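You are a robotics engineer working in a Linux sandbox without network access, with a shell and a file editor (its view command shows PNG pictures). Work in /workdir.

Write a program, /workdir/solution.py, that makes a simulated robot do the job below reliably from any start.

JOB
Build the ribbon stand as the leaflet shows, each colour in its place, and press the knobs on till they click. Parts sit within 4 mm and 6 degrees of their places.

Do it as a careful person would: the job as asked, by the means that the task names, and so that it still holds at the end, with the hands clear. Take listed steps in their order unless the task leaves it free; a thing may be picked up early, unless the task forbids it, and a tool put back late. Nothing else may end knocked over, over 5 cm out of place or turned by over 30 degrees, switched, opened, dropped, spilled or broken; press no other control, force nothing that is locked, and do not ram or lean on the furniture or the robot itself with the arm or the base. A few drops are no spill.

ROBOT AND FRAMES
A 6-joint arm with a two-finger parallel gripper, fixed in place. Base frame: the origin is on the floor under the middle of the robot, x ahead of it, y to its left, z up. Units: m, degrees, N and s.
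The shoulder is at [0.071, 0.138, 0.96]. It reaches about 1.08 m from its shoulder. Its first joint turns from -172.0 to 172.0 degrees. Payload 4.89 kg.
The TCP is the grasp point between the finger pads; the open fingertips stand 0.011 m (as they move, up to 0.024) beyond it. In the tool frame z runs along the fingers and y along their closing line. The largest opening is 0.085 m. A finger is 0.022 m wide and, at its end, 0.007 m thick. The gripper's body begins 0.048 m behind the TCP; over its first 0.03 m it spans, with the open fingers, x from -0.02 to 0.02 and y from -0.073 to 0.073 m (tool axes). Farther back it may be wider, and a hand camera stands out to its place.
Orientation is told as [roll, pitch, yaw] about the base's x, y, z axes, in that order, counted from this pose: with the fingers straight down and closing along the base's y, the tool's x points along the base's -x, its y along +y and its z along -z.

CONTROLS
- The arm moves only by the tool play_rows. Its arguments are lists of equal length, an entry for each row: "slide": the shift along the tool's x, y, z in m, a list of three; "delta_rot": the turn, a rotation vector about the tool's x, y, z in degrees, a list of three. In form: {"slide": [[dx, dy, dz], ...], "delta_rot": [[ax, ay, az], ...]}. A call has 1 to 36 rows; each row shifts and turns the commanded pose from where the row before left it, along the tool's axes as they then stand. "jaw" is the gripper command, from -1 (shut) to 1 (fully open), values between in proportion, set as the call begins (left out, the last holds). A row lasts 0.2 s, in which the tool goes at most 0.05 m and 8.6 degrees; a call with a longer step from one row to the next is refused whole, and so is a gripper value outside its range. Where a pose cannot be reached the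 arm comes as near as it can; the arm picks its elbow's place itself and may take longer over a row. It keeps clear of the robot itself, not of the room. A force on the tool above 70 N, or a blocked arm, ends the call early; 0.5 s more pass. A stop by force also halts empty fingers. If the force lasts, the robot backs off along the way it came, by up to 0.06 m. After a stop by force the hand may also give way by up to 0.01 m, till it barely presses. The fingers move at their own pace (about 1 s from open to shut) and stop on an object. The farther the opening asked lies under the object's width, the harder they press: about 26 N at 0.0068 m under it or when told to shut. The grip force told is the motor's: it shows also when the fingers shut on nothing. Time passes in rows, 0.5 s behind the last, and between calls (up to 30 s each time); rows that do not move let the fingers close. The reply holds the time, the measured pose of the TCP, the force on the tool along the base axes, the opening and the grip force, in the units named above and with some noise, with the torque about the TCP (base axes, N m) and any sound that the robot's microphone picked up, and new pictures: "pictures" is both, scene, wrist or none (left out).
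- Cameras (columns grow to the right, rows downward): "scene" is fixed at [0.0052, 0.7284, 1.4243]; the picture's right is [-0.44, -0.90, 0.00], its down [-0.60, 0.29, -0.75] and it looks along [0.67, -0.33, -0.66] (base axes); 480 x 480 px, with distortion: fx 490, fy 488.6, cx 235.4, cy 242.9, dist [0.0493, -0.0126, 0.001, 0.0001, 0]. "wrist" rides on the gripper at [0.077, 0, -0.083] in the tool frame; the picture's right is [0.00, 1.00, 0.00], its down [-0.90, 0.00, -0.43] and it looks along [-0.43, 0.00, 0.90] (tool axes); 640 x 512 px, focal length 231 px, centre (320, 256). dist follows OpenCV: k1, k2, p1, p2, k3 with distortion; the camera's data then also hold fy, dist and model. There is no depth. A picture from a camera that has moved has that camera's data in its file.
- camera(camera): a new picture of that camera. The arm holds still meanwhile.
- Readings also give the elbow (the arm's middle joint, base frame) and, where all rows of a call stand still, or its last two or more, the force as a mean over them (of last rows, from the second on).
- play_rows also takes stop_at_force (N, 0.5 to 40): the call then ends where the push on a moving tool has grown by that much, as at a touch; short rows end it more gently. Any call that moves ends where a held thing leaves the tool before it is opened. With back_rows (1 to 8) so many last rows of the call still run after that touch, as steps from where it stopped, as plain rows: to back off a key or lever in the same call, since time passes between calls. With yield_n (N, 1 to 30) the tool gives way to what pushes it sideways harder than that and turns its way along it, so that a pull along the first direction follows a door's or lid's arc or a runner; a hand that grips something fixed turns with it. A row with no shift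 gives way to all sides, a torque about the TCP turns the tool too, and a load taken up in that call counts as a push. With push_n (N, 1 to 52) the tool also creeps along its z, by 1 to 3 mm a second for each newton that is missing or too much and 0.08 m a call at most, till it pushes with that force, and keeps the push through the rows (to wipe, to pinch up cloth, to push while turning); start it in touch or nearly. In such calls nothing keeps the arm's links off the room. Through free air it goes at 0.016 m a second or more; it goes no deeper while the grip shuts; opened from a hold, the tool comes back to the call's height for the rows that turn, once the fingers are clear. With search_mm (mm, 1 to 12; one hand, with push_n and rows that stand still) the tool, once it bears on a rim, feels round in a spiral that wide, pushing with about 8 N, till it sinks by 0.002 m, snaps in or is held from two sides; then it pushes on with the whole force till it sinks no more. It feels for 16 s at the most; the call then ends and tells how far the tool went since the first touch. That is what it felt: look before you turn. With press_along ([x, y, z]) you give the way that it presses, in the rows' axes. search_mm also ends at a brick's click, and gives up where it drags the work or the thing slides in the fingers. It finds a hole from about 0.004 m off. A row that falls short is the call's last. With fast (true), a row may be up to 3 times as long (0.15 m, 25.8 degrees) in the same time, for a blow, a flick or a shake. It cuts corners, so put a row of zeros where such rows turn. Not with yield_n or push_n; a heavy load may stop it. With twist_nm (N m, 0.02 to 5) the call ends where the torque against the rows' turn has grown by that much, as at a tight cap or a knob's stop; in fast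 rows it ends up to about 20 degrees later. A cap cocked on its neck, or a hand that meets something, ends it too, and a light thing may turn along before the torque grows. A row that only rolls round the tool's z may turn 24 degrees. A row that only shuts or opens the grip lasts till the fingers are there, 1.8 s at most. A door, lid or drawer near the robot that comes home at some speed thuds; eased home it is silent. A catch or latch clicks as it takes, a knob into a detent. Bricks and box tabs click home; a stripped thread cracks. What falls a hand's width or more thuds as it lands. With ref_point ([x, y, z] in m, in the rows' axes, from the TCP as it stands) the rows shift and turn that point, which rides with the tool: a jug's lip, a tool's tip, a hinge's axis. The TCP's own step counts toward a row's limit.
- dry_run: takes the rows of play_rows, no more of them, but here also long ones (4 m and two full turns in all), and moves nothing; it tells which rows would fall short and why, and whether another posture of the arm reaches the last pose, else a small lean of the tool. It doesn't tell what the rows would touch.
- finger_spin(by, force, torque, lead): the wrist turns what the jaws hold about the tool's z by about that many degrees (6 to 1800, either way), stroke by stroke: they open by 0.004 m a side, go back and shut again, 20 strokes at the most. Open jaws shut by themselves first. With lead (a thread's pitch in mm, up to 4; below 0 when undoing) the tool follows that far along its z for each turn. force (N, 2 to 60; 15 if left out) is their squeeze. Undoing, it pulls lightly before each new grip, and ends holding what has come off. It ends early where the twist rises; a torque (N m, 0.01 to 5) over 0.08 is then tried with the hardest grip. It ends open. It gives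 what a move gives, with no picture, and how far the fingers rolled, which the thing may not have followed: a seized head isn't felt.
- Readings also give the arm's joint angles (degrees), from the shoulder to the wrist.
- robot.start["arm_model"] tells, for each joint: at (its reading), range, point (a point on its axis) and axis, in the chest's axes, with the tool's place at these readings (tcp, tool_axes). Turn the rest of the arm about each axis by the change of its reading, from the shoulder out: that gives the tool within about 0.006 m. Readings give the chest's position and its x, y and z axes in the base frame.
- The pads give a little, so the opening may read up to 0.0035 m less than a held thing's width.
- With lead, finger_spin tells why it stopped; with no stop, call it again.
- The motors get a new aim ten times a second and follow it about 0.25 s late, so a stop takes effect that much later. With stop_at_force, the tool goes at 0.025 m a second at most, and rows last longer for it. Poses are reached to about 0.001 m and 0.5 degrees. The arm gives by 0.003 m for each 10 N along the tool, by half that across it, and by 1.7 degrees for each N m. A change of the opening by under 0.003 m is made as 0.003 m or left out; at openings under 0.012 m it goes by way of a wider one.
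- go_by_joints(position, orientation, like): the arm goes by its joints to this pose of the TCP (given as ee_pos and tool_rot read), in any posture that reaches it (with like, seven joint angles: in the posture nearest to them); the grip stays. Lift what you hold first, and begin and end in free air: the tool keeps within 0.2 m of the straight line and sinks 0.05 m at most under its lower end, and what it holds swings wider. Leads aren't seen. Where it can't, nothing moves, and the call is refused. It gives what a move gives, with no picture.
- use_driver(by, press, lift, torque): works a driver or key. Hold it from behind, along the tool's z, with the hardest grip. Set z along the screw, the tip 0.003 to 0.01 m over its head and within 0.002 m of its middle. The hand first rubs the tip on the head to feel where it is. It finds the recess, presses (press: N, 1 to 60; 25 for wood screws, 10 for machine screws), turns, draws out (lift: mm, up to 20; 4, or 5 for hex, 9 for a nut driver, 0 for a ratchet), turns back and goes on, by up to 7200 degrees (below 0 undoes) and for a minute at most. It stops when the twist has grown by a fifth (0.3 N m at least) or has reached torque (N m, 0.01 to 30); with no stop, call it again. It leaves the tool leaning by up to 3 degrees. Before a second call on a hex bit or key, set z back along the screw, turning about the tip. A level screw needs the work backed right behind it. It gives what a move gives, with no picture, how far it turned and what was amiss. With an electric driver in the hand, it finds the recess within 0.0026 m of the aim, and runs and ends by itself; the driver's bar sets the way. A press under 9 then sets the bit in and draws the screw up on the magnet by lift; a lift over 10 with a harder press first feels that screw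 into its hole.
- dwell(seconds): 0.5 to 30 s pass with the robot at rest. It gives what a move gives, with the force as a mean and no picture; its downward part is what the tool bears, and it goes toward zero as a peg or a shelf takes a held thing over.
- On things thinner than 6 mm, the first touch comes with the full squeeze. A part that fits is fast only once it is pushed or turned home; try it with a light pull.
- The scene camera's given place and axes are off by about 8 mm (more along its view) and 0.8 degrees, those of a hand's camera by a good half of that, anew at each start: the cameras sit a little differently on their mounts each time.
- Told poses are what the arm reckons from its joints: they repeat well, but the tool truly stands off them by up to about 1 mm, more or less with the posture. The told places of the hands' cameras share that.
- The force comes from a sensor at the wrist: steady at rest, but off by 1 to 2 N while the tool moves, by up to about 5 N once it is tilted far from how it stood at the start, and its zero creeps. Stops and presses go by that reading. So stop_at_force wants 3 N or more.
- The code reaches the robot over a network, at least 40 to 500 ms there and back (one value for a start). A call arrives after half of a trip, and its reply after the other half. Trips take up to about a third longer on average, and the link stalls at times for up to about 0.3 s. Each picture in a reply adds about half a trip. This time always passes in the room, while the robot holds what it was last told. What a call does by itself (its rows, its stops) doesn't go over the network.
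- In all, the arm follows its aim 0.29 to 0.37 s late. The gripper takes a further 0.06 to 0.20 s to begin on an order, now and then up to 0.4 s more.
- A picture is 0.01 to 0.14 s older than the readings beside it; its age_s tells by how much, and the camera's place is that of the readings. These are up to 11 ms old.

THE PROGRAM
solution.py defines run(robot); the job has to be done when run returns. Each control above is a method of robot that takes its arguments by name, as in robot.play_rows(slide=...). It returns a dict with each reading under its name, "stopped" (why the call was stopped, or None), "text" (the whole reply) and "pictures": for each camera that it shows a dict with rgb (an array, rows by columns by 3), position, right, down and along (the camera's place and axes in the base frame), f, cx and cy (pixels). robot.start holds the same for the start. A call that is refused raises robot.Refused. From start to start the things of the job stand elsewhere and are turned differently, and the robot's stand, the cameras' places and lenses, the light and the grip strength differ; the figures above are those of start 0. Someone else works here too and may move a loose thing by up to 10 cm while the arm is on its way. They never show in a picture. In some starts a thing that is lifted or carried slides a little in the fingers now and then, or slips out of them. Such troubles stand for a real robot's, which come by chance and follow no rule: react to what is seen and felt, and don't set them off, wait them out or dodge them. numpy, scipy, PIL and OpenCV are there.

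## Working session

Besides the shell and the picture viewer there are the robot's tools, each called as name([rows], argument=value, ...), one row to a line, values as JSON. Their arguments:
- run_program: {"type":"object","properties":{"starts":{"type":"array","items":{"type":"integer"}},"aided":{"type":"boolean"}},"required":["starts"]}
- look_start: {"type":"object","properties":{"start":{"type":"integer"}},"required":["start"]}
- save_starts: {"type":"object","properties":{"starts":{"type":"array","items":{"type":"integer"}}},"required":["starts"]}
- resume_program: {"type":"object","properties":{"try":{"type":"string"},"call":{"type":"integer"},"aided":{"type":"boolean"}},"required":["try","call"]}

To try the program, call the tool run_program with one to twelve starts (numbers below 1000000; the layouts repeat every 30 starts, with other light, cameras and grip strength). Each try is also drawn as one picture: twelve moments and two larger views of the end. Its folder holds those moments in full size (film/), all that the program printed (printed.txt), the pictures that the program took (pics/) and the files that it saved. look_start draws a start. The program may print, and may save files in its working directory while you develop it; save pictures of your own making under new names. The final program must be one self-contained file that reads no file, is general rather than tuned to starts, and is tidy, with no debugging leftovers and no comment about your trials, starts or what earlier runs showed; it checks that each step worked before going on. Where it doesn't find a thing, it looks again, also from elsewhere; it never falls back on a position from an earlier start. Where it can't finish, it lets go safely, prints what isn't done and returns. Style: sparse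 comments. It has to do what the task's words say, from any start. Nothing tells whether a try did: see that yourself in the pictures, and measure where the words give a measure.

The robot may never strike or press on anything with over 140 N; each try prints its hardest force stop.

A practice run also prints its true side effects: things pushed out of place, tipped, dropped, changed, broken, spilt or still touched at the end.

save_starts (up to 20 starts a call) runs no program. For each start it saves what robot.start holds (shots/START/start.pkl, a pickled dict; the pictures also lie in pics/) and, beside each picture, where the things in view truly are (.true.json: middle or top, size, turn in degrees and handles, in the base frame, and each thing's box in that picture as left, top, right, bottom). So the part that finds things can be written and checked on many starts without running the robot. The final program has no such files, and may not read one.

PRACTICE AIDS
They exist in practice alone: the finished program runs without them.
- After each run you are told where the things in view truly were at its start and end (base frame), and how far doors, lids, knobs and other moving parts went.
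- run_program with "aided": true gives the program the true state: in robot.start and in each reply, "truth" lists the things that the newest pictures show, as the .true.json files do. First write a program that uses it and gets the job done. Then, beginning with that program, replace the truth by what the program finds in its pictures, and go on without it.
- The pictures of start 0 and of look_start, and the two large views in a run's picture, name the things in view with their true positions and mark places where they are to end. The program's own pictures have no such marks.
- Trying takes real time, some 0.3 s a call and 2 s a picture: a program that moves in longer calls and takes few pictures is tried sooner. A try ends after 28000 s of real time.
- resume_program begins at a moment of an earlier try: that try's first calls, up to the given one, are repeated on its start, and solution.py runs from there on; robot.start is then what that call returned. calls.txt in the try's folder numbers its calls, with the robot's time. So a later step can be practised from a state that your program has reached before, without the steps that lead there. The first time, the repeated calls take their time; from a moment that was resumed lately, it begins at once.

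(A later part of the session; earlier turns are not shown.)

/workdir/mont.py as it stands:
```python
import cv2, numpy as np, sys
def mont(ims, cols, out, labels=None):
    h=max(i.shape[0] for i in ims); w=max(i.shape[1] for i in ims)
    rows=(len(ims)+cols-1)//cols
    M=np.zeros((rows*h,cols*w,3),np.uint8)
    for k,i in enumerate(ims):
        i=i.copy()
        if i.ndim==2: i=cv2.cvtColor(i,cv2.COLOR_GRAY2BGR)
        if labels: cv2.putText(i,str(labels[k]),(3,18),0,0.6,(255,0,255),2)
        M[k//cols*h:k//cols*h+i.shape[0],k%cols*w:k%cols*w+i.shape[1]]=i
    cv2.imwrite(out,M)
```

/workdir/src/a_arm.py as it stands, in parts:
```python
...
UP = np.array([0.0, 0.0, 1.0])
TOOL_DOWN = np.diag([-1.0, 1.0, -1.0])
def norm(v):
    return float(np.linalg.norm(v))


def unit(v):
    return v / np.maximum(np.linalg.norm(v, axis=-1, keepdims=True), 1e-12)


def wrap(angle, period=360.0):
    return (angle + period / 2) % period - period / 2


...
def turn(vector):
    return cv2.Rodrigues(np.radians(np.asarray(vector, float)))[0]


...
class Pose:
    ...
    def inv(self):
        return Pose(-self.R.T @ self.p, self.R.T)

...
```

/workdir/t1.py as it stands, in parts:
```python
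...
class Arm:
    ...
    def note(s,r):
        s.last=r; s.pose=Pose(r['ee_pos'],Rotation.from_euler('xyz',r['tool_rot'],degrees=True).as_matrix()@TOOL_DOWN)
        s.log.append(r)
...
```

run_program(starts=[13,3,9,15], aided=true)

```text
start 13: the program ran to its end; ended at 48 s after 20 calls; force stops 0; side effects: none; picture: runs/004_start13/film.png
truly, at the start (base frame, m): ribbon stand base middle [0.581, 0.498, 0.754], turned -44.0 degrees; spindle middle [0.399, 0.845, 0.798], turned -45.0 degrees; spindle middle [0.438, 0.806, 0.798], turned -45.0 degrees; spindle middle [0.477, 0.767, 0.798], turned -45.0 degrees; orange ribbon spool middle [0.49, 0.405, 0.756], turned -150.0 degrees; green ribbon spool middle [0.849, 0.247, 0.751], turned -170.0 degrees; yellow ribbon spool middle [0.722, 0.177, 0.751], turned 162.0 degrees; pink ribbon spool middle [0.792, 0.353, 0.751], turned -50.0 degrees; blue ribbon spool middle [0.565, 0.339, 0.756], turned 66.0 degrees; purple ribbon spool middle [0.828, 0.476, 0.756], turned 37.0 degrees; top rail middle [0.353, 0.721, 0.759], turned -45.0 degrees; knob middle [0.19, 0.649, 0.751], turned -148.0 degrees; knob middle [0.534, 0.83, 0.751], turned 125.0 degrees; knob middle [0.69, 0.577, 0.751], turned 138.0 degrees
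truly, at the end (base frame, m): ribbon stand base middle [0.581, 0.498, 0.754], turned -44.0 degrees; spindle middle [0.399, 0.845, 0.798], turned -45.0 degrees; spindle middle [0.438, 0.806, 0.798], turned -45.0 degrees; spindle middle [0.477, 0.767, 0.798], turned -45.0 degrees; red ribbon spool middle [0.807, 0.083, 0.756], turned 139.0 degrees; orange ribbon spool middle [0.49, 0.405, 0.756], turned -150.0 degrees; green ribbon spool middle [0.849, 0.247, 0.751], turned -170.0 degrees; yellow ribbon spool middle [0.722, 0.177, 0.751], turned 162.0 degrees; pink ribbon spool middle [0.792, 0.353, 0.751], turned -50.0 degrees; blue ribbon spool middle [0.565, 0.339, 0.756], turned 66.0 degrees; purple ribbon spool middle [0.828, 0.476, 0.756], turned 37.0 degrees; top rail middle [0.353, 0.721, 0.759], turned -45.0 degrees; knob middle [0.19, 0.649, 0.751], turned -148.0 degrees; knob middle [0.534, 0.83, 0.751], turned 125.0 degrees; knob middle [0.69, 0.577, 0.751], turned 138.0 degrees; leaflet middle [0.856, 0.702, 0.873], turned -50.0 degrees
[0.646 0.202 1.07 ] [ 0.2  0.2 -0.1] [-0.07  0.19 -0.15] None 0.246 -13.0 -13.0 [ 0.001 -0.007 -0.   ]
[0.528 0.407 1.07 ] [-0.3 -0.1  0.1] [-0.28  0.02  0.02] None 0.246 -13.2 -13.2 [ 0.004 -0.006 -0.   ]
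[0.312 0.567 1.07 ] [-0.2 -0.1  0.1] [ 0.14 -0.17  0.13] None 0.248 -13.3 -13.3 [ 0.006 -0.004  0.   ]
[0.43  0.617 1.07 ] [-0.3 -0.7  0.1] [-0.09  0.05  0.05] None 0.243 -11.4 -11.4 [ 0.005 -0.005  0.   ]
[0.642 0.424 1.07 ] [ 0.1 -0.4 -0.4] [ 0.27  0.07 -0.11] None 0.244 -11.2 -11.3 [ 0.003 -0.007  0.   ]
[0.49  0.405 0.98 ] [-0.6 -0.2 -0.2] [-0.04 -0.09 -0.01] None 0.275 56.9 56.9 [ 0.004 -0.006  0.   ]
[0.49  0.405 0.906] [ 0.5 -0.2  0.2] [-0.01  0.2   0.29] None 0.305 116.5 116.5 [ 0.003 -0.006  0.   ]
[0.49  0.405 0.846] [ 0.2  0.2 -0.4] [ 0.02  0.2  -0.21] None 0.324 37.0 37.0 [ 0.004 -0.007 -0.   ]
[0.444 0.375 0.874] [ 0.2 -0.2 -0.2] [-0.08 -0.05 -0.05] None 0.48 -3.9 -3.9 [ 0.004 -0.006 -0.   ]
[0.503 0.448 0.878] [-0.4 -0.5 -0.4] [-0.05 -0.18 -0.24] None 0.198 -33.8 -33.9 [ 0.004 -0.006  0.   ]
[0.49  0.405 0.876] [ 0.  -0.3  0. ] [ 0.18 -0.09 -0.21] None 0.317 -123.0 -123.0 [ 0.003 -0.006  0.   ]
[0.49  0.405 0.98 ] [-0.1 -0.1 -0.1] [ 0.    0.22 -0.11] None 0.274 -33.1 -33.1 [ 0.004 -0.007 -0.   ]
[0.552 0.47  0.91 ] [-0.3 -0.2 -0.2] [-0.14 -0.14  0.06] None 0.242 -11.7 -11.7 [ 0.003 -0.006  0.   ]
[0.384 0.808 0.91 ] [-0.2  0.2 -0.2] [-0.07 -0.18 -0.17] None 0.056 -8.8 -8.8 [ 0.006 -0.003  0.   ]
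[0.421 0.77  0.91 ] [ 0.1 -0.3 -0.2] [-0.04 -0.09  0.1 ] None 0.076 -9.4 -9.4 [ 0.006 -0.004 -0.   ]
[0.458 0.732 0.91 ] [-0.1  0.2 -0.3] [-0.05 -0.09 -0.09] None 0.092 -9.3 -9.4 [ 0.006 -0.004  0.   ]
[0.338 0.684 0.91 ] [-0.1 -0.  -0.4] [-0.07 -0.18 -0.02] None 0.185 -10.7 -10.6 [ 0.006 -0.003 -0.   ]
[0.182 0.61  0.91 ] [ 0.  -0.4  0. ] [-0.14 -0.18 -0.41] None 0.298 -12.4 -12.4 [ 0.006 -0.003  0.   ]
[0.514 0.795 0.91 ] [ 0.7 -0.7 -0.4] [-0.14 -0.04  0.01] None 0.011 -8.6 -8.6 [ 0.005 -0.004 -0.001]
[0.661 0.55  0.91 ] [ 0.9 -0.5  0.2] [ 0.07 -0.07  0.1 ] None 0.111 -9.9 -9.9 [ 0.004 -0.005 -0.   ]

start 3: the program ran to its end; ended at 47 s after 20 calls; force stops 0; side effects: none; picture: runs/004_start3/film.png
truly, at the start (base frame, m): ribbon stand base middle [0.681, 0.181, 0.754], turned -86.0 degrees; spindle middle [0.78, 0.565, 0.798], turned -90.0 degrees; spindle middle [0.78, 0.51, 0.798], turned -90.0 degrees; spindle middle [0.78, 0.455, 0.798], turned -90.0 degrees; red ribbon spool middle [0.544, -0.102, 0.756], turned -86.0 degrees; orange ribbon spool middle [0.522, 0.069, 0.756], turned -121.0 degrees; green ribbon spool middle [0.883, -0.173, 0.751], turned 53.0 degrees; yellow ribbon spool middle [0.805, -0.046, 0.751], turned 96.0 degrees; pink ribbon spool middle [0.509, 0.164, 0.751], turned -92.0 degrees; blue ribbon spool middle [0.824, 0.116, 0.756], turned -59.0 degrees; purple ribbon spool middle [0.616, -0.018, 0.756], turned 18.0 degrees; top rail middle [0.66, 0.51, 0.759], turned -90.0 degrees; knob middle [0.586, 0.205, 0.751], turned 72.0 degrees; knob middle [0.526, 0.332, 0.751], turned -130.0 degrees; knob middle [0.706, 0.373, 0.751], turned -61.0 degrees
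truly, at the end (base frame, m): ribbon stand base middle [0.681, 0.181, 0.754], turned -86.0 degrees; spindle middle [0.78, 0.565, 0.798], turned -90.0 degrees; spindle middle [0.78, 0.51, 0.798], turned -90.0 degrees; spindle middle [0.78, 0.455, 0.798], turned -90.0 degrees; red ribbon spool middle [0.544, -0.102, 0.756], turned -86.0 degrees; orange ribbon spool middle [0.522, 0.069, 0.756], turned -121.0 degrees; pink ribbon spool middle [0.509, 0.164, 0.751], turned -92.0 degrees; blue ribbon spool middle [0.824, 0.116, 0.756], turned -59.0 degrees; purple ribbon spool middle [0.616, -0.018, 0.756], turned 18.0 degrees; top rail middle [0.66, 0.51, 0.759], turned -90.0 degrees; knob middle [0.586, 0.205, 0.751], turned 72.0 degrees; knob middle [0.526, 0.332, 0.751], turned -130.0 degrees; knob middle [0.706, 0.373, 0.751], turned -61.0 degrees; leaflet middle [1.009, 0.192, 0.873], turned -89.0 degrees
[ 0.659 -0.16   1.07 ] [0.2 0.2 0.1] [-0.12 -0.07  0.09] None 0.248 -13.3 -13.3 [-0.003 -0.006  0.   ]
[0.675 0.077 1.07 ] [-0.2  0.6  0.2] [-0.02  0.2   0.11] None 0.246 -13.3 -13.2 [-0.001 -0.007  0.   ]
[0.585 0.329 1.07 ] [ 0.1  0.4 -0.1] [-0.36  0.01 -0.14] None 0.246 -12.9 -12.9 [ 0.003 -0.006  0.   ]
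[0.712 0.305 1.07 ] [-0.3  0.1 -0.7] [-0.16 -0.08  0.02] None 0.244 -11.3 -11.3 [ 0.001 -0.007  0.   ]
[0.779 0.026 1.07 ] [0.3 0.1 0.1] [0.18 0.01 0.31] None 0.243 -11.6 -11.6 [-0.002 -0.007  0.   ]
[0.522 0.069 0.98 ] [ 0.   0.4 -0.4] [-0.22 -0.01  0.01] None 0.382 53.5 53.6 [-0.002 -0.007  0.   ]
[0.522 0.069 0.906] [0.  0.2 0.5] [-0.17  0.1   0.21] None 0.421 113.3 113.2 [-0.001 -0.007 -0.   ]
[0.522 0.069 0.846] [ 0.2  0.2 -0.1] [-0.15  0.13 -0.19] None 0.446 33.6 33.7 [-0.002 -0.007  0.   ]
[0.467 0.07  0.874] [-0.3  0.3 -0.1] [-0.09  0.2  -0.03] None 0.603 -9.2 -9.2 [-0.001 -0.007  0.   ]
[0.557 0.097 0.878] [-0.1  0.2 -0.6] [-0.15 -0.12 -0.12] None 0.317 -35.1 -35.1 [-0.    -0.007  0.001]
[0.522 0.069 0.876] [ 0.  -0.4 -0.5] [-0.26 -0.14 -0.09] None 0.436 -126.5 -126.5 [-0.001 -0.007  0.   ]
[0.522 0.069 0.98 ] [-0.4  0.5 -0.3] [-0.17 -0.32  0.01] None 0.384 -36.6 -36.5 [-0.001 -0.007  0.   ]
[0.643 0.17  0.91 ] [ 0.1  0.1 -0.5] [-0.18  0.26 -0.06] None 0.311 -13.1 -13.1 [ 0.    -0.007  0.001]
[0.749 0.54  0.91 ] [ 1.5 -0.4 -1.4] [-0.19  0.24 -0.02] None 0.049 -9.0 -9.0 [ 0.003 -0.007  0.001]
[0.747 0.487 0.91 ] [ 0.8 -0.7 -1. ] [-0.17  0.24  0.09] None 0.082 -9.5 -9.5 [ 0.003 -0.006  0.   ]
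[0.746 0.434 0.91 ] [ 0.9 -0.3 -1. ] [ 0.11 -0.17  0.01] None 0.114 -9.8 -9.8 [ 0.002 -0.007  0.   ]
[0.63  0.484 0.91 ] [ 1.5 -0.3 -1. ] [-0.01 -0.14 -0.27] None 0.176 -10.4 -10.4 [ 0.003 -0.006  0.001]
[0.549 0.19  0.91 ] [ 0.5 -0.7 -0.6] [-0.07  0.19 -0.19] None 0.39 -15.2 -15.2 [ 0.    -0.007  0.001]
[0.493 0.309 0.91 ] [ 0.9  0.1 -0.8] [-0.14  0.02 -0.07] None 0.382 -15.0 -15.0 [ 0.002 -0.007  0.001]
[0.671 0.353 0.91 ] [ 0.8 -0.8 -0.9] [ 0.  -0.  -0.2] None 0.217 -11.1 -11.1 [ 0.002 -0.007  0.   ]

start 9: the program ran to its end; ended at 48 s after 20 calls; force stops 0; side effects: none; picture: runs/004_start9/film.png
truly, at the start (base frame, m): ribbon stand base middle [0.507, 0.535, 0.754], turned 51.0 degrees; spindle middle [0.364, 0.81, 0.798], turned -45.0 degrees; spindle middle [0.403, 0.771, 0.798], turned -45.0 degrees; spindle middle [0.442, 0.732, 0.798], turned -45.0 degrees; red ribbon spool middle [0.811, 0.304, 0.756], turned -4.0 degrees; orange ribbon spool middle [0.642, 0.227, 0.756], turned -52.0 degrees; green ribbon spool middle [0.685, 0.35, 0.751], turned 78.0 degrees; yellow ribbon spool middle [0.741, 0.063, 0.751], turned -64.0 degrees; pink ribbon spool middle [0.771, 0.443, 0.751], turned -156.0 degrees; blue ribbon spool middle [0.705, 0.169, 0.756], turned 80.0 degrees; purple ribbon spool middle [0.992, 0.296, 0.756], turned -90.0 degrees; top rail middle [0.318, 0.686, 0.759], turned -45.0 degrees; knob middle [0.408, 0.825, 0.751], turned -154.0 degrees; knob middle [0.421, 0.681, 0.751], turned 57.0 degrees; knob middle [0.517, 0.382, 0.751], turned 11.0 degrees
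truly, at the end (base frame, m): ribbon stand base middle [0.507, 0.535, 0.754], turned 51.0 degrees; spindle middle [0.364, 0.81, 0.798], turned -45.0 degrees; spindle middle [0.403, 0.771, 0.798], turned -45.0 degrees; spindle middle [0.442, 0.732, 0.798], turned -45.0 degrees; red ribbon spool middle [0.811, 0.304, 0.756], turned -4.0 degrees; orange ribbon spool middle [0.642, 0.227, 0.756], turned -52.0 degrees; green ribbon spool middle [0.685, 0.35, 0.751], turned 78.0 degrees; yellow ribbon spool middle [0.741, 0.063, 0.751], turned -64.0 degrees; pink ribbon spool middle [0.771, 0.443, 0.751], turned -156.0 degrees; blue ribbon spool middle [0.705, 0.169, 0.756], turned 80.0 degrees; purple ribbon spool middle [0.992, 0.296, 0.756], turned -90.0 degrees; top rail middle [0.318, 0.686, 0.759], turned -45.0 degrees; knob middle [0.408, 0.825, 0.751], turned -154.0 degrees; knob middle [0.421, 0.681, 0.751], turned 57.0 degrees; knob middle [0.517, 0.382, 0.751], turned 11.0 degrees
[0.657 0.167 1.07 ] [ 0.2 -0.1 -0.1] [-0.08  0.29  0.07] None 0.245 -13.3 -13.3 [ 0.    -0.007 -0.   ]
[0.551 0.379 1.07 ] [-1.1  0.8  0.3] [-0.06  0.08  0.07] None 0.247 -13.2 -13.2 [ 0.003 -0.006  0.   ]
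[0.345 0.551 1.07 ] [-0.7  0.2  0.2] [-0.09  0.05  0.07] None 0.247 -13.2 -13.2 [ 0.005 -0.004 -0.   ]
[0.467 0.594 1.07 ] [ 0.1  0.3 -0.3] [-0.12  0.19  0.11] None 0.242 -11.4 -11.4 [ 0.005 -0.005 -0.   ]
[0.666 0.388 1.07 ] [-0.5 -0.1  0. ] [0.04 0.26 0.06] None 0.242 -11.3 -11.4 [ 0.002 -0.007  0.   ]
[0.642 0.227 0.98 ] [-0.3  0.4 -0.1] [ 0.07 -0.08  0.09] None 0.244 57.5 57.5 [ 0.001 -0.007  0.   ]
[0.642 0.227 0.906] [-0.6  0.4  0.5] [-0.09  0.03 -0.01] None 0.273 117.7 117.7 [ 0.    -0.007  0.   ]
[0.642 0.227 0.846] [-0.2  0.4 -0.4] [0.27 0.08 0.09] None 0.291 37.5 37.4 [ 0.002 -0.007 -0.   ]
[0.588 0.216 0.874] [-0.7 -0.  -0. ] [-0.14 -0.23  0.1 ] None 0.447 -3.0 -3.1 [ 0.001 -0.007 -0.   ]
[0.67  0.262 0.878] [-0.9  0.4 -0.5] [ 0.08 -0.06  0.09] None 0.165 -33.9 -33.9 [ 0.002 -0.007  0.   ]
[0.642 0.227 0.876] [-0.2  0.2 -0.2] [ 0.07 -0.08 -0.21] None 0.284 -122.2 -122.2 [ 0.001 -0.007  0.   ]
[0.642 0.227 0.98 ] [-0.7  0.   0.3] [0.15 0.13 0.09] None 0.244 -32.5 -32.5 [ 0.001 -0.007  0.   ]
[0.481 0.504 0.91 ] [-0.5  0.5  0.2] [-0.08  0.06  0.17] None 0.263 -12.2 -12.2 [ 0.004 -0.006  0.001]
[0.35  0.773 0.91 ] [-0.4 -0.1 -0.2] [0.07 0.19 0.08] None 0.101 -9.7 -9.6 [ 0.006 -0.004  0.   ]
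[0.387 0.734 0.91 ] [-0.4  0.  -0.3] [0.08 0.18 0.19] None 0.121 -10.0 -10.1 [ 0.005 -0.004 -0.   ]
[0.423 0.697 0.91 ] [-0.1  0.1 -0.5] [0.05 0.09 0.16] None 0.139 -10.2 -10.2 [ 0.006 -0.004 -0.   ]
[0.304 0.649 0.91 ] [-0.3  0.5 -0.5] [-0.28  0.11 -0.1 ] None 0.228 -11.3 -11.3 [ 0.006 -0.003 -0.   ]
[0.392 0.788 0.91 ] [-0.4  0.2 -0.4] [-0.15  0.17  0.07] None 0.07 -9.3 -9.2 [ 0.006 -0.003 -0.   ]
[0.402 0.646 0.91 ] [ 0.2 -0.1 -0.3] [ 0.01  0.22 -0.06] None 0.192 -10.8 -10.8 [ 0.005 -0.004 -0.   ]
[0.486 0.356 0.91 ] [-0.7  0.1  0.6] [-0.06  0.08 -0.1 ] None 0.361 -14.3 -14.4 [ 0.003 -0.006 -0.   ]

start 15: the program ran to its end; ended at 49 s after 20 calls; force stops 0; side effects: none; picture: runs/004_start15/film.png
truly, at the start (base frame, m): ribbon stand base middle [0.661, 0.517, 0.754], turned 43.0 degrees; spindle middle [0.47, 0.774, 0.798], turned -45.0 degrees; spindle middle [0.509, 0.735, 0.798], turned -45.0 degrees; spindle middle [0.548, 0.697, 0.798], turned -45.0 degrees; red ribbon spool middle [1.035, 0.318, 0.756], turned 9.0 degrees; orange ribbon spool middle [0.574, 0.307, 0.756], turned 85.0 degrees; green ribbon spool middle [0.931, 0.243, 0.751], turned 153.0 degrees; yellow ribbon spool middle [0.852, 0.166, 0.751], turned 38.0 degrees; pink ribbon spool middle [0.773, 0.448, 0.751], turned -44.0 degrees; blue ribbon spool middle [0.815, 0.317, 0.756], turned -54.0 degrees; purple ribbon spool middle [0.713, 0.355, 0.756], turned 51.0 degrees; top rail middle [0.424, 0.651, 0.759], turned -45.0 degrees; knob middle [0.291, 0.721, 0.751], turned 159.0 degrees; knob middle [0.241, 0.654, 0.751], turned 56.0 degrees; knob middle [0.536, 0.394, 0.751], turned -148.0 degrees
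truly, at the end (base frame, m): ribbon stand base middle [0.661, 0.517, 0.754], turned 43.0 degrees; spindle middle [0.47, 0.774, 0.798], turned -45.0 degrees; spindle middle [0.509, 0.735, 0.798], turned -45.0 degrees; spindle middle [0.548, 0.697, 0.798], turned -45.0 degrees; red ribbon spool middle [1.035, 0.318, 0.756], turned 9.0 degrees; orange ribbon spool middle [0.574, 0.307, 0.756], turned 85.0 degrees; green ribbon spool middle [0.931, 0.243, 0.751], turned 153.0 degrees; yellow ribbon spool middle [0.852, 0.166, 0.751], turned 38.0 degrees; pink ribbon spool middle [0.773, 0.448, 0.751], turned -44.0 degrees; blue ribbon spool middle [0.815, 0.317, 0.756], turned -54.0 degrees; purple ribbon spool middle [0.713, 0.355, 0.756], turned 51.0 degrees; top rail middle [0.424, 0.651, 0.759], turned -45.0 degrees; knob middle [0.536, 0.394, 0.751], turned -148.0 degrees
[0.648 0.196 1.07 ] [ 0.3 -0.3 -0.9] [ 0.06  0.13 -0.06] None 0.247 -13.2 -13.2 [ 0.    -0.007  0.   ]
[0.531 0.402 1.07 ] [-0.5 -0.1 -0.3] [-0.16 -0.27 -0.13] None 0.248 -13.0 -13.0 [ 0.003 -0.006  0.   ]
[0.317 0.564 1.07 ] [-0.5  0.  -0.2] [0.13 0.05 0.14] None 0.248 -13.3 -13.4 [ 0.005 -0.004  0.   ]
[0.436 0.614 1.07 ] [-0.1 -0.4 -0.1] [-0.12  0.18 -0.03] None 0.242 -11.3 -11.3 [ 0.005 -0.005  0.   ]
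[0.646 0.418 1.07 ] [ 0.2 -0.5 -0.4] [0.16 0.24 0.06] None 0.243 -11.4 -11.4 [ 0.002 -0.006  0.   ]
[0.574 0.307 0.98 ] [ 0.   0.2 -0.3] [ 0.13  0.16 -0.04] None 0.267 57.1 57.1 [ 0.002 -0.006 -0.   ]
[0.574 0.307 0.906] [-0.3  0.3 -0.4] [0.02 0.1  0.16] None 0.298 116.9 116.9 [ 0.002 -0.007 -0.   ]
[0.574 0.307 0.846] [-0.4  0.3 -0.7] [-0.16  0.16 -0.04] None 0.316 37.2 37.2 [ 0.002 -0.007 -0.   ]
[0.523 0.287 0.874] [-0.6 -0.1 -0.4] [ 0.04 -0.09 -0.14] None 0.472 -3.5 -3.4 [ 0.002 -0.007  0.   ]
[0.596 0.346 0.878] [-0.9  0.2 -0.6] [-0.22  0.23 -0.27] None 0.188 -33.7 -33.7 [ 0.003 -0.006 -0.   ]
[0.574 0.307 0.876] [-0.4  0.1 -0.4] [-0.14 -0.01 -0.04] None 0.308 -122.8 -122.8 [ 0.003 -0.007  0.   ]
[0.574 0.307 0.98 ] [-0.8  0.  -0.5] [ 0.01 -0.14 -0.14] None 0.268 -32.8 -32.7 [ 0.002 -0.006 -0.   ]
[0.631 0.491 0.91 ] [ 0.  -0.2 -0.6] [-0.07  0.08  0.01] None 0.171 -10.5 -10.6 [ 0.003 -0.006  0.001]
[0.451 0.739 0.91 ] [ 0.2  0.5 -0.9] [ 0.09 -0.05 -0.08] None 0.09 -9.3 -9.4 [ 0.005 -0.005  0.   ]
[0.488 0.701 0.91 ] [-0.3  0.3 -0.4] [ 0.09 -0.05 -0.17] None 0.104 -9.4 -9.4 [ 0.004 -0.005 -0.   ]
[0.525 0.664 0.91 ] [ 0.4 -0.2 -0.3] [ 0.02 -0.14 -0.3 ] None 0.115 -9.4 -9.4 [ 0.005 -0.005  0.   ]
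[0.404 0.616 0.91 ] [-0.2  0.4 -0.4] [0.   0.   0.02] None 0.217 -11.2 -11.2 [ 0.005 -0.005  0.   ]
[0.279 0.683 0.91 ] [-0.1  0.6  0.1] [-0.06 -0.19 -0.34] None 0.205 -10.6 -10.6 [ 0.006 -0.003 -0.   ]
[0.23  0.615 0.91 ] [-0.2  0.8 -0.4] [ 0.14 -0.25 -0.13] None 0.282 -12.2 -12.2 [ 0.006 -0.003  0.   ]
[0.505 0.369 0.91 ] [-0.6 -0.3 -1. ] [-0.06  0.08 -0.1 ] None 0.34 -13.8 -13.7 [ 0.003 -0.006 -0.   ]
```

```bash
cd /workdir; ls runs
```

```text
003_start6
004_start13
004_start15
004_start3
004_start9
```

```bash
cd /workdir; cat > dev.py <<'E'
import pickle, cv2, numpy as np, glob, json, sys, os
from mont import mont
def load(run): return pickle.load(open(f'runs/{run}/log.pkl','rb'))
def pics(L): return [r for r in L if 'wrist' in r.get('pictures',{})]
def bgr(r): return r['pictures']['wrist']['rgb'][...,::-1].copy()
np.set_printoptions(suppress=True,linewidth=200,precision=4)
E
python3 -c "
from dev import *
ims=[]
for s in (13,3,9,15):
    P=pics(load(f'004_start{s}'))
    ims+=[bgr(P[k]) for k in (2,7,13)]
mont(ims,3,'v/a.png')
"
```

```text
(no output)
```

View /workdir/v/a.png

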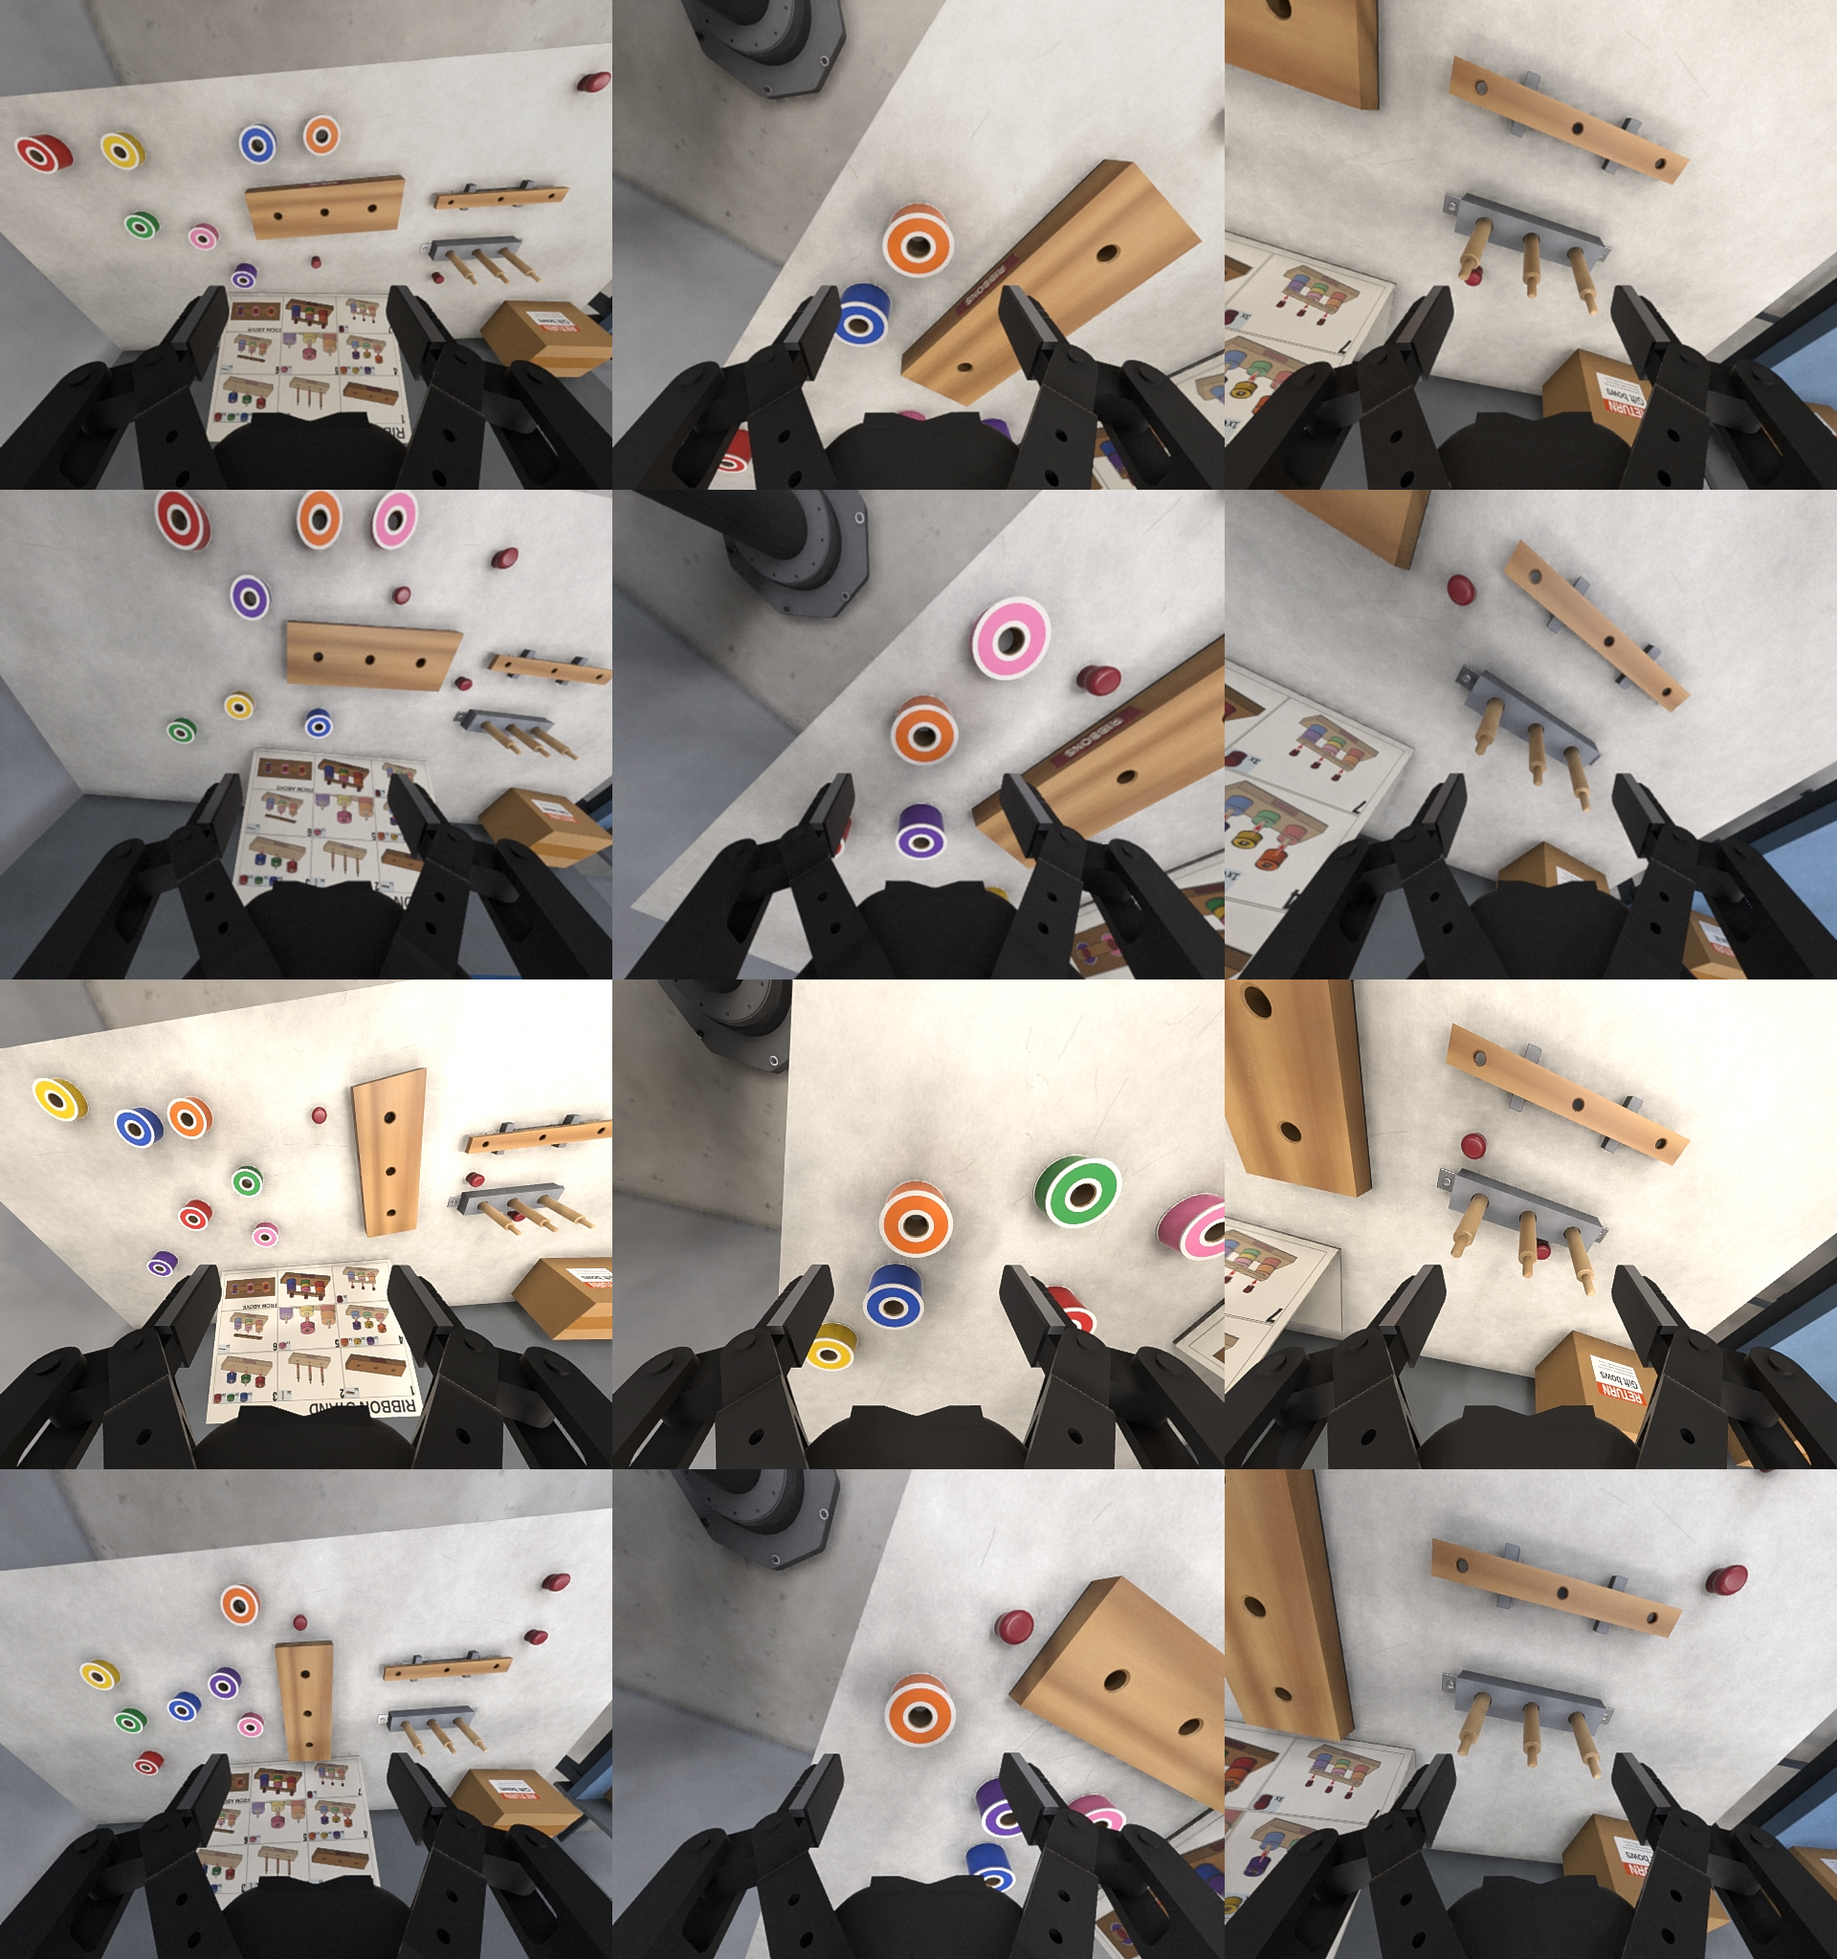

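```bash
cd /workdir; cat > src/b_view.py <<'E'


class View:
    """A wrist picture, balanced so that the table is white, with its camera's pose."""

    def __init__(self, picture, tool, mount):
        self.told = Pose(picture["position"], Rotation.from_matrix(
            np.column_stack([picture["right"], picture["down"], picture["along"]])).as_matrix())
        self.tool = tool
        self.f = picture["f"]
        self.centre = np.array([picture["cx"], picture["cy"]]) - 0.5
        self.remount(mount)
        raw = np.asarray(picture["rgb"], np.float32)
        self.grey = cv2.cvtColor(raw, cv2.COLOR_RGB2GRAY).astype(np.uint8)
        few = raw[::4, ::4].reshape(-1, 3)
        high, low = few.max(1), few.min(1)
        pale = (high - low < 0.25 * high) & (high > 0.6 * np.percentile(high, 95))
        unclipped = pale & (high < 250)
        white = np.median(few[unclipped], axis=0) if unclipped.sum() > 50 else np.full(3, 200.0)
        white *= (np.percentile(few[pale, 1], 70) if pale.any() else 200.0) / white[1]
        self.rgb = raw / white.astype(np.float32)

    def remount(self, mount):
        self.eye = self.told * mount

    def project(self, points, eye=None):
        eye = eye or self.eye
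        local = (np.asarray(points) - eye.p) @ eye.R
        return self.centre + self.f * local[..., :2] / np.maximum(local[..., 2:], 1e-3)

    def rays(self, pixels):
        flat = (np.asarray(pixels, float) - self.centre) / self.f
        return unit(np.concatenate([flat, np.ones_like(flat[..., :1])], -1) @ self.eye.R.T)

    def on_level(self, pixels, z):
        rays = self.rays(pixels)
        return self.eye.p + rays * (z - self.eye.p[2]) / np.minimum(rays[..., 2:], -1e-3)

    def inside(self, pixels, margin=2):
        size = np.array(self.grey.shape[::-1])
        return ((pixels > margin) & (pixels < size - 1 - margin)).all(-1)

    def sample(self, pixels, image=None):
        image = self.rgb if image is None else image
        pixels = np.clip(pixels, -9, 2000).astype(np.float32)
        values = cv2.remap(image, pixels.reshape(len(pixels), -1, 2), None, cv2.INTER_LINEAR)
        return values.reshape(pixels.shape[:-1] + image.shape[2:])

    def plan(self, centre, reach, step):
        """The picture redrawn from straight above at the centre's height, and each pixel's place."""
        span = np.arange(-reach, reach, step)
        places = np.dstack([*np.meshgrid(span, span), np.zeros((len(span),) * 2)]) + centre
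        return self.sample(self.project(places)), places
E
cat >> dev.py <<'E'
def lib(*names):
    g={}
    exec(compile(''.join(open(f).read() for f in sorted(glob.glob('src/*.py')) if not names or f[4] in names),'core','exec'),g)
    return g
def truth(r,name): return [t for t in r['truth'] if name in t['name']]
E
cat > e1.py <<'E'
from dev import *
globals().update(lib())
for s in (13,3,9,15):
    L=load(f'004_start{s}'); P=pics(L)
    T={t['name']:t for r in L for t in r['truth'] if 'spool' in t['name']}
    for name,t in T.items():
        out=[]
        for r in P:
            v=View(r['pictures']['wrist'],None,Pose())
            c=np.array(t['centre']); c[2]=t['foot_top_z'][1]
            px=v.project(c)
            if not v.inside(px,40) or px[1]>270: continue
            im,pl=v.plan(c,.05,.001)
            rr=np.hypot(*np.meshgrid(*[np.arange(-28,29)]*2))
            K=np.where((rr>14.5)&(rr<22.5),-1.,0); K/=-K.sum(); W=((rr>24.5)&(rr<27.5))|((rr>10.5)&(rr<13)); K+=W/W.sum()
            sc=cv2.filter2D(im.min(2),-1,K); j=np.unravel_index(sc[35:65,35:65].argmax(),(30,30)); c=pl[j[0]+35,j[1]+35]
            a=np.linspace(0,6.28,40); ring=np.stack([np.cos(a),np.sin(a),0*a],1)
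            col=np.median(v.sample(v.project(c+.0185*ring)),0)
            hsv=cv2.cvtColor(col[None,None],cv2.COLOR_RGB2HSV)[0,0]
            out.append([*hsv,sc.max()])
            if s==15 and 'orange' in name and norm(c-v.eye.p)<.19:
                print([(q,round(float(np.median(v.sample(v.project(c+q*1e-3*ring)).min(1))),2)) for q in range(6,31)])
        out=np.array(out); out[:,0]=wrap(out[:,0]-170)+170; print(s,name[:6],len(out),out.min(0).round(2),out.max(0).round(2))
E
python3 e1.py
```

```text
13 orange 10 [22.27  0.58  0.97  0.64] [24.37  0.77  1.15  0.73]
13 green  3 [131.91   0.52   0.73   0.57] [132.43   0.59   0.76   0.71]
13 yellow 2 [50.06  0.7   1.05  0.64] [50.42  0.75  1.11  0.67]
13 pink r 4 [324.5    0.35   1.06   0.32] [328.35   0.43   1.13   0.46]
13 blue r 8 [224.99   0.62   0.86   0.66] [226.05   0.71   1.12   0.73]
13 purple 3 [261.36   0.55   0.74   0.62] [261.53   0.57   0.81   0.63]
13 red ri 1 [0.89 0.68 0.85 0.7 ] [0.89 0.68 0.85 0.7 ]
3 red ri 4 [-0.76  0.61  0.86  0.71] [0.41 0.69 1.02 0.75]
3 orange 7 [20.03  0.68  0.93  0.63] [22.12  0.76  1.28  0.75]
3 green  2 [131.58   0.53   0.63   0.55] [132.95   0.6    0.69   0.66]
3 yellow 3 [47.15  0.71  1.04  0.55] [48.42  0.78  1.19  0.68]
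3 pink r 7 [328.26   0.39   1.06   0.39] [330.23   0.44   1.32   0.44]
3 blue r 6 [224.8    0.67   0.89   0.66] [226.09   0.74   1.03   0.8 ]
3 purple 7 [260.06   0.5    0.7    0.64] [261.15   0.59   0.98   0.76]
9 red ri 5 [0.61 0.63 0.88 0.52] [1.34 0.68 0.97 0.7 ]
9 orange 9 [22.54  0.61  0.94  0.53] [29.    0.78  1.02  0.65]
9 green  7 [130.54   0.52   0.7    0.54] [132.27   0.6    0.84   0.65]
9 yellow 3 [49.6   0.76  0.97  0.64] [52.16  0.8   1.02  0.66]
9 pink r 5 [316.06   0.32   0.94   0.29] [320.84   0.34   1.03   0.33]
9 blue r 6 [224.77   0.67   0.79   0.59] [226.05   0.71   0.97   0.64]
9 purple 1 [261.65   0.57   0.74   0.62] [261.65   0.57   0.74   0.62]
15 red ri 1 [0.33 0.63 0.74 0.63] [0.33 0.63 0.74 0.63]
[(6, 0.18), (7, 0.17), (8, 0.19), (9, 0.41), (10, 0.83), (11, 0.99), (12, 0.99), (13, 0.9), (14, 0.48), (15, 0.26), (16, 0.23), (17, 0.22), (18, 0.22), (19, 0.22), (20, 0.22), (21, 0.22), (22, 0.23), (23, 0.27), (24, 0.51), (25, 0.92), (26, 0.96), (27, 0.97), (28, 0.86), (29, 0.73), (30, 0.73)]
15 orange 8 [20.68  0.69  0.95  0.7 ] [23.22  0.77  1.19  0.77]
15 green  2 [132.07   0.55   0.68   0.61] [132.88   0.58   0.76   0.73]
15 yellow 3 [47.61  0.71  1.06  0.61] [48.76  0.79  1.13  0.77]
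15 pink r 5 [330.18   0.39   1.06   0.38] [332.12   0.43   1.21   0.47]
15 blue r 5 [224.58   0.65   0.9    0.71] [226.96   0.73   0.99   0.87]
15 purple 6 [260.23   0.53   0.77   0.7 ] [262.26   0.58   0.91   0.79]
```

```bash
cd /workdir; cat > e2.py <<'E'
from dev import *
globals().update(lib('a','b'))
SPOOLS={"red":(0,.033),"orange":(23,.033),"yellow":(49,.022),"green":(132,.022),"blue":(225,.033),"purple":(261,.033),"pink":(324,.022)}
def circle(n):
    a=np.arange(n)*2*np.pi/n; return np.stack([np.cos(a),np.sin(a),0*a],1)
def edges(v,P,N,feat,reach):
    px=v.project(P); n=unit((N@v.eye.R)[:,:2])
    t=np.arange(-reach-2,reach+2.01,.25)
    f=feat(v.sample(px[:,None]+t[:,None]*n[:,None]))
    g=-gaussian_filter1d(f,2.5,axis=1,order=1,mode='nearest')*4
    j=g[:,8:-8].argmax(1)+8; i=np.arange(len(j))
    a,b,c=g[i,j-1],g[i,j],g[i,j+1]
    ok=(b>=a)&(b>=c)&(b>.05)&v.inside(px,5)
    off=t[j]+.125*(a-c)/np.minimum(a-2*b+c,-1e-9)
    return px+off[:,None]*n,n,ok
def ring(v,c,r,sgn,n):
    C=circle(n); P=c+r*C; N=np.cross(P-v.eye.p,np.cross(UP,C)); N*=np.sign((N*C).sum(1))[:,None]*sgn
    return P,N
def fitspool(v,c):
    c=c.copy()
    for reach in (2.5,1.5):
        a=ring(v,c,.024,1,48); b=ring(v,c,.0138,-1,32)
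        P=np.vstack([a[0],b[0]]);N=np.vstack([a[1],b[1]])
        q,n,ok=edges(v,P,N,lambda x:-x.min(-1),reach)
        if ok.mean()<.9: return None
        r=least_squares(lambda x:((v.project(P+x*1e-3)-q)*n).sum(1)[ok],np.zeros(3),loss='soft_l1',f_scale=.3)
        loc=P-c; c=c+r.x*1e-3
    return c,loc[ok],q[ok],n[ok],r.fun.std()
def calib(s,verbose=True,useee=False,freef=True):
    L=load(s); P=pics(L)
    T={t['name'].split()[0]:t for r in L for t in r['truth'] if 'spool' in t['name']}
    V=[]; obs=[]
    for r in P:
        tool=Pose(r['ee_pos'],Rotation.from_euler('xyz',r['tool_rot'],degrees=True).as_matrix()@TOOL_DOWN)
        v=View(r['pictures']['wrist'],tool,Pose()); V.append(v)
        if useee:
            if len(V)==1: M=tool.inv()*v.told
            v.told=tool*M; v.remount(Pose())
        for k,(name,t) in enumerate(T.items()):
            c=np.array(t['centre']); c[2]=t['foot_top_z'][1]
            px=v.project(c)
            if not v.inside(px,30) or norm(c-v.eye.p)>.45: continue
            im,pl=v.plan(c,.05,.001)
            rr=np.hypot(*np.meshgrid(*[np.arange(-28,29)]*2))
            K=np.where((rr>14.5)&(rr<22.5),-1.,0); K/=-K.sum(); W=((rr>24.5)&(rr<27.5))|((rr>10.5)&(rr<13)); K+=W/W.sum()
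            sc=cv2.filter2D(im.min(2),-1,K); j=np.unravel_index(sc[35:65,35:65].argmax(),(30,30)); c=pl[j[0]+35,j[1]+35]
            o=fitspool(v,c)
            if o and o[-1]<.25: obs.append((v,k,SPOOLS[name][1])+o)
    C0=np.array([t['centre'] for t in T.values()]); C0[:,2]=.74
    f0=V[0].f
    def res(x,split=False):
        M=Pose(x[:3]*1e-3,turn(x[3:6])); out=[]
        for v,k,h,c,loc,q,n,e in obs:
            v.f=f0+x[7]
            rad=np.linalg.norm(loc,axis=1); outer=rad>.02
            loc=loc*(1+np.where(outer,x[8],x[9])*1e-3/rad)[:,None]
            out.append(((v.project(loc+C0[k]+[x[12+2*k]*1e-3,x[13+2*k]*1e-3,h+x[6]*1e-3+(h>.03)*x[11]*1e-3],v.told*M)-q)*n).sum(1)+x[10])
        if split: return out
        return np.concatenate(out+[x*.001,[x[7]*(0 if freef else 100)]])
    r=least_squares(res,np.zeros(26)); x=r.x
    if verbose:
        print(s,len(obs),'rms',r.fun.std().round(3),'single',np.mean([o[-1] for o in obs]).round(3),'mount',x[:6].round(2),'z,f',x[6:8].round(2),'rad,bias,h',x[8:12].round(2))
        print('   ',x[12:].round(1))
    M=Pose(x[:3]*1e-3,turn(x[3:6]))
    for v in V: v.remount(M); v.f=f0+x[7]
    if verbose>1:
        for o,e in zip(obs,res(x,True)):
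            v=o[0]; d=np.linalg.lstsq(o[6],e,rcond=None)[0]; dist=norm(o[3]-v.eye.p)
            print(V.index(v),o[1],round(dist,2),v.project(o[3]).round(),d.round(2))
        for v in V: print((v.told.p-v.tool([.077,0,-.083]))*1e3)
    return V,P,.74+x[6]*1e-3
if __name__=='__main__':
    for s in (13,3,9,15):
        calib(f'004_start{s}',1)
        calib(f'004_start{s}',1,True)
        calib(f'004_start{s}',1,freef=False)
E
python3 e2.py
```

```text
004_start13 27 rms 0.192 single 0.113 mount [-1.16 -0.19 -1.   -0.19  0.12  0.13] z,f [1.16 0.61] rad,bias,h [ 0.56 -0.39 -0.38 -1.04]
    [-0.2 -1.4 -0.   0.   0.1 -1.2 -0.3 -0.5 -0.  -1.5 -0.3 -1.6  1.  -1.1]
004_start13 27 rms 0.192 single 0.112 mount [-0.18  0.17 -1.67 -0.14  0.06  0.23] z,f [1.25 1.47] rad,bias,h [ 0.54 -0.41 -0.38 -0.87]
    [ 0.  -0.5  0.  -0.  -0.1 -0.6 -0.1  0.5  0.1 -0.5  0.3 -0.7  0.2  0.5]
004_start13 27 rms 0.197 single 0.113 mount [-1.15 -0.35 -0.39 -0.22  0.12  0.13] z,f [1.21 0.  ] rad,bias,h [ 0.53 -0.37 -0.35 -1.11]
    [-0.2 -1.4  0.   0.   0.1 -1.3 -0.3 -0.5 -0.  -1.4 -0.2 -1.7  1.1 -1.3]
004_start3 37 rms 0.145 single 0.121 mount [-4.84 -0.83 -9.37 -0.23 -0.13  0.02] z,f [-0.12  0.06] rad,bias,h [ 0.6  -0.53 -0.52  0.05]
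    [-1.  -0.1 -0.5  0.1 -0.5  0.4 -0.1 -0.3 -0.   0.2 -0.7 -0.3 -0.3  0.2]
004_start3 37 rms 0.186 single 0.12 mount [-5.37 -0.25 -8.23 -0.16 -0.1   0.04] z,f [-0.23 -0.56] rad,bias,h [ 0.59 -0.53 -0.51  0.06]
    [-0.9 -0.1 -0.2 -0.1 -0.7  0.3 -0.4 -0.5  0.4  0.1 -0.5 -0.3 -0.2  0. ]
004_start3 37 rms 0.145 single 0.121 mount [-4.84 -0.83 -9.3  -0.23 -0.13  0.02] z,f [-0.13  0.  ] rad,bias,h [ 0.6  -0.53 -0.52  0.06]
    [-1.  -0.1 -0.5  0.1 -0.5  0.4 -0.1 -0.3 -0.   0.2 -0.7 -0.3 -0.3  0.2]
004_start9 38 rms 0.184 single 0.143 mount [-0.26  1.81  7.29  0.21  0.44 -0.21] z,f [-0.6  -0.38] rad,bias,h [ 0.47 -0.39 -0.3   0.15]
    [-0.7 -0.8 -0.4 -0.4 -0.7 -0.4 -0.5 -1.1 -0.  -0.4  0.1 -0.2  0.   0. ]
004_start9 38 rms 0.18 single 0.144 mount [-0.47  2.04  6.49  0.17  0.54 -0.22] z,f [-0.27  0.3 ] rad,bias,h [ 0.48 -0.4  -0.31  0.15]
    [-0.2 -0.7 -0.  -0.3 -0.4 -0.4 -0.3 -0.7  0.4 -0.1  0.4 -0.1  0.   0. ]
004_start9 38 rms 0.186 single 0.143 mount [-0.26  1.83  6.84  0.21  0.44 -0.21] z,f [-0.54 -0.  ] rad,bias,h [ 0.49 -0.39 -0.31  0.14]
    [-0.6 -0.8 -0.3 -0.3 -0.7 -0.4 -0.4 -1.1 -0.1 -0.3  0.1 -0.3  0.   0. ]
004_start15 25 rms 0.217 single 0.139 mount [-2.68  1.24 -1.27  0.09  0.54  0.34] z,f [1.48 0.17] rad,bias,h [ 0.52 -0.41 -0.32 -0.34]
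    [ 0.  -0.  -0.2 -0.   0.  -0.  -0.3  0.2 -0.1  0.2  0.5 -0.2  0.  -0.6]
004_start15 25 rms 0.175 single 0.137 mount [-2.03  1.69 -0.7   0.07  0.5   0.32] z,f [0.67 0.16] rad,bias,h [ 0.54 -0.4  -0.32 -0.08]
    [-0.   0.   0.4  0.3  0.   0.   0.6  0.4  0.8  0.8  1.1  0.2  0.7 -0.2]
004_start15 25 rms 0.217 single 0.139 mount [-2.69  1.24 -1.06  0.09  0.54  0.34] z,f [1.51 0.  ] rad,bias,h [ 0.52 -0.41 -0.32 -0.39]
    [ 0.   0.  -0.2 -0.  -0.   0.  -0.3  0.2 -0.1  0.2  0.5 -0.2  0.  -0.6]
```

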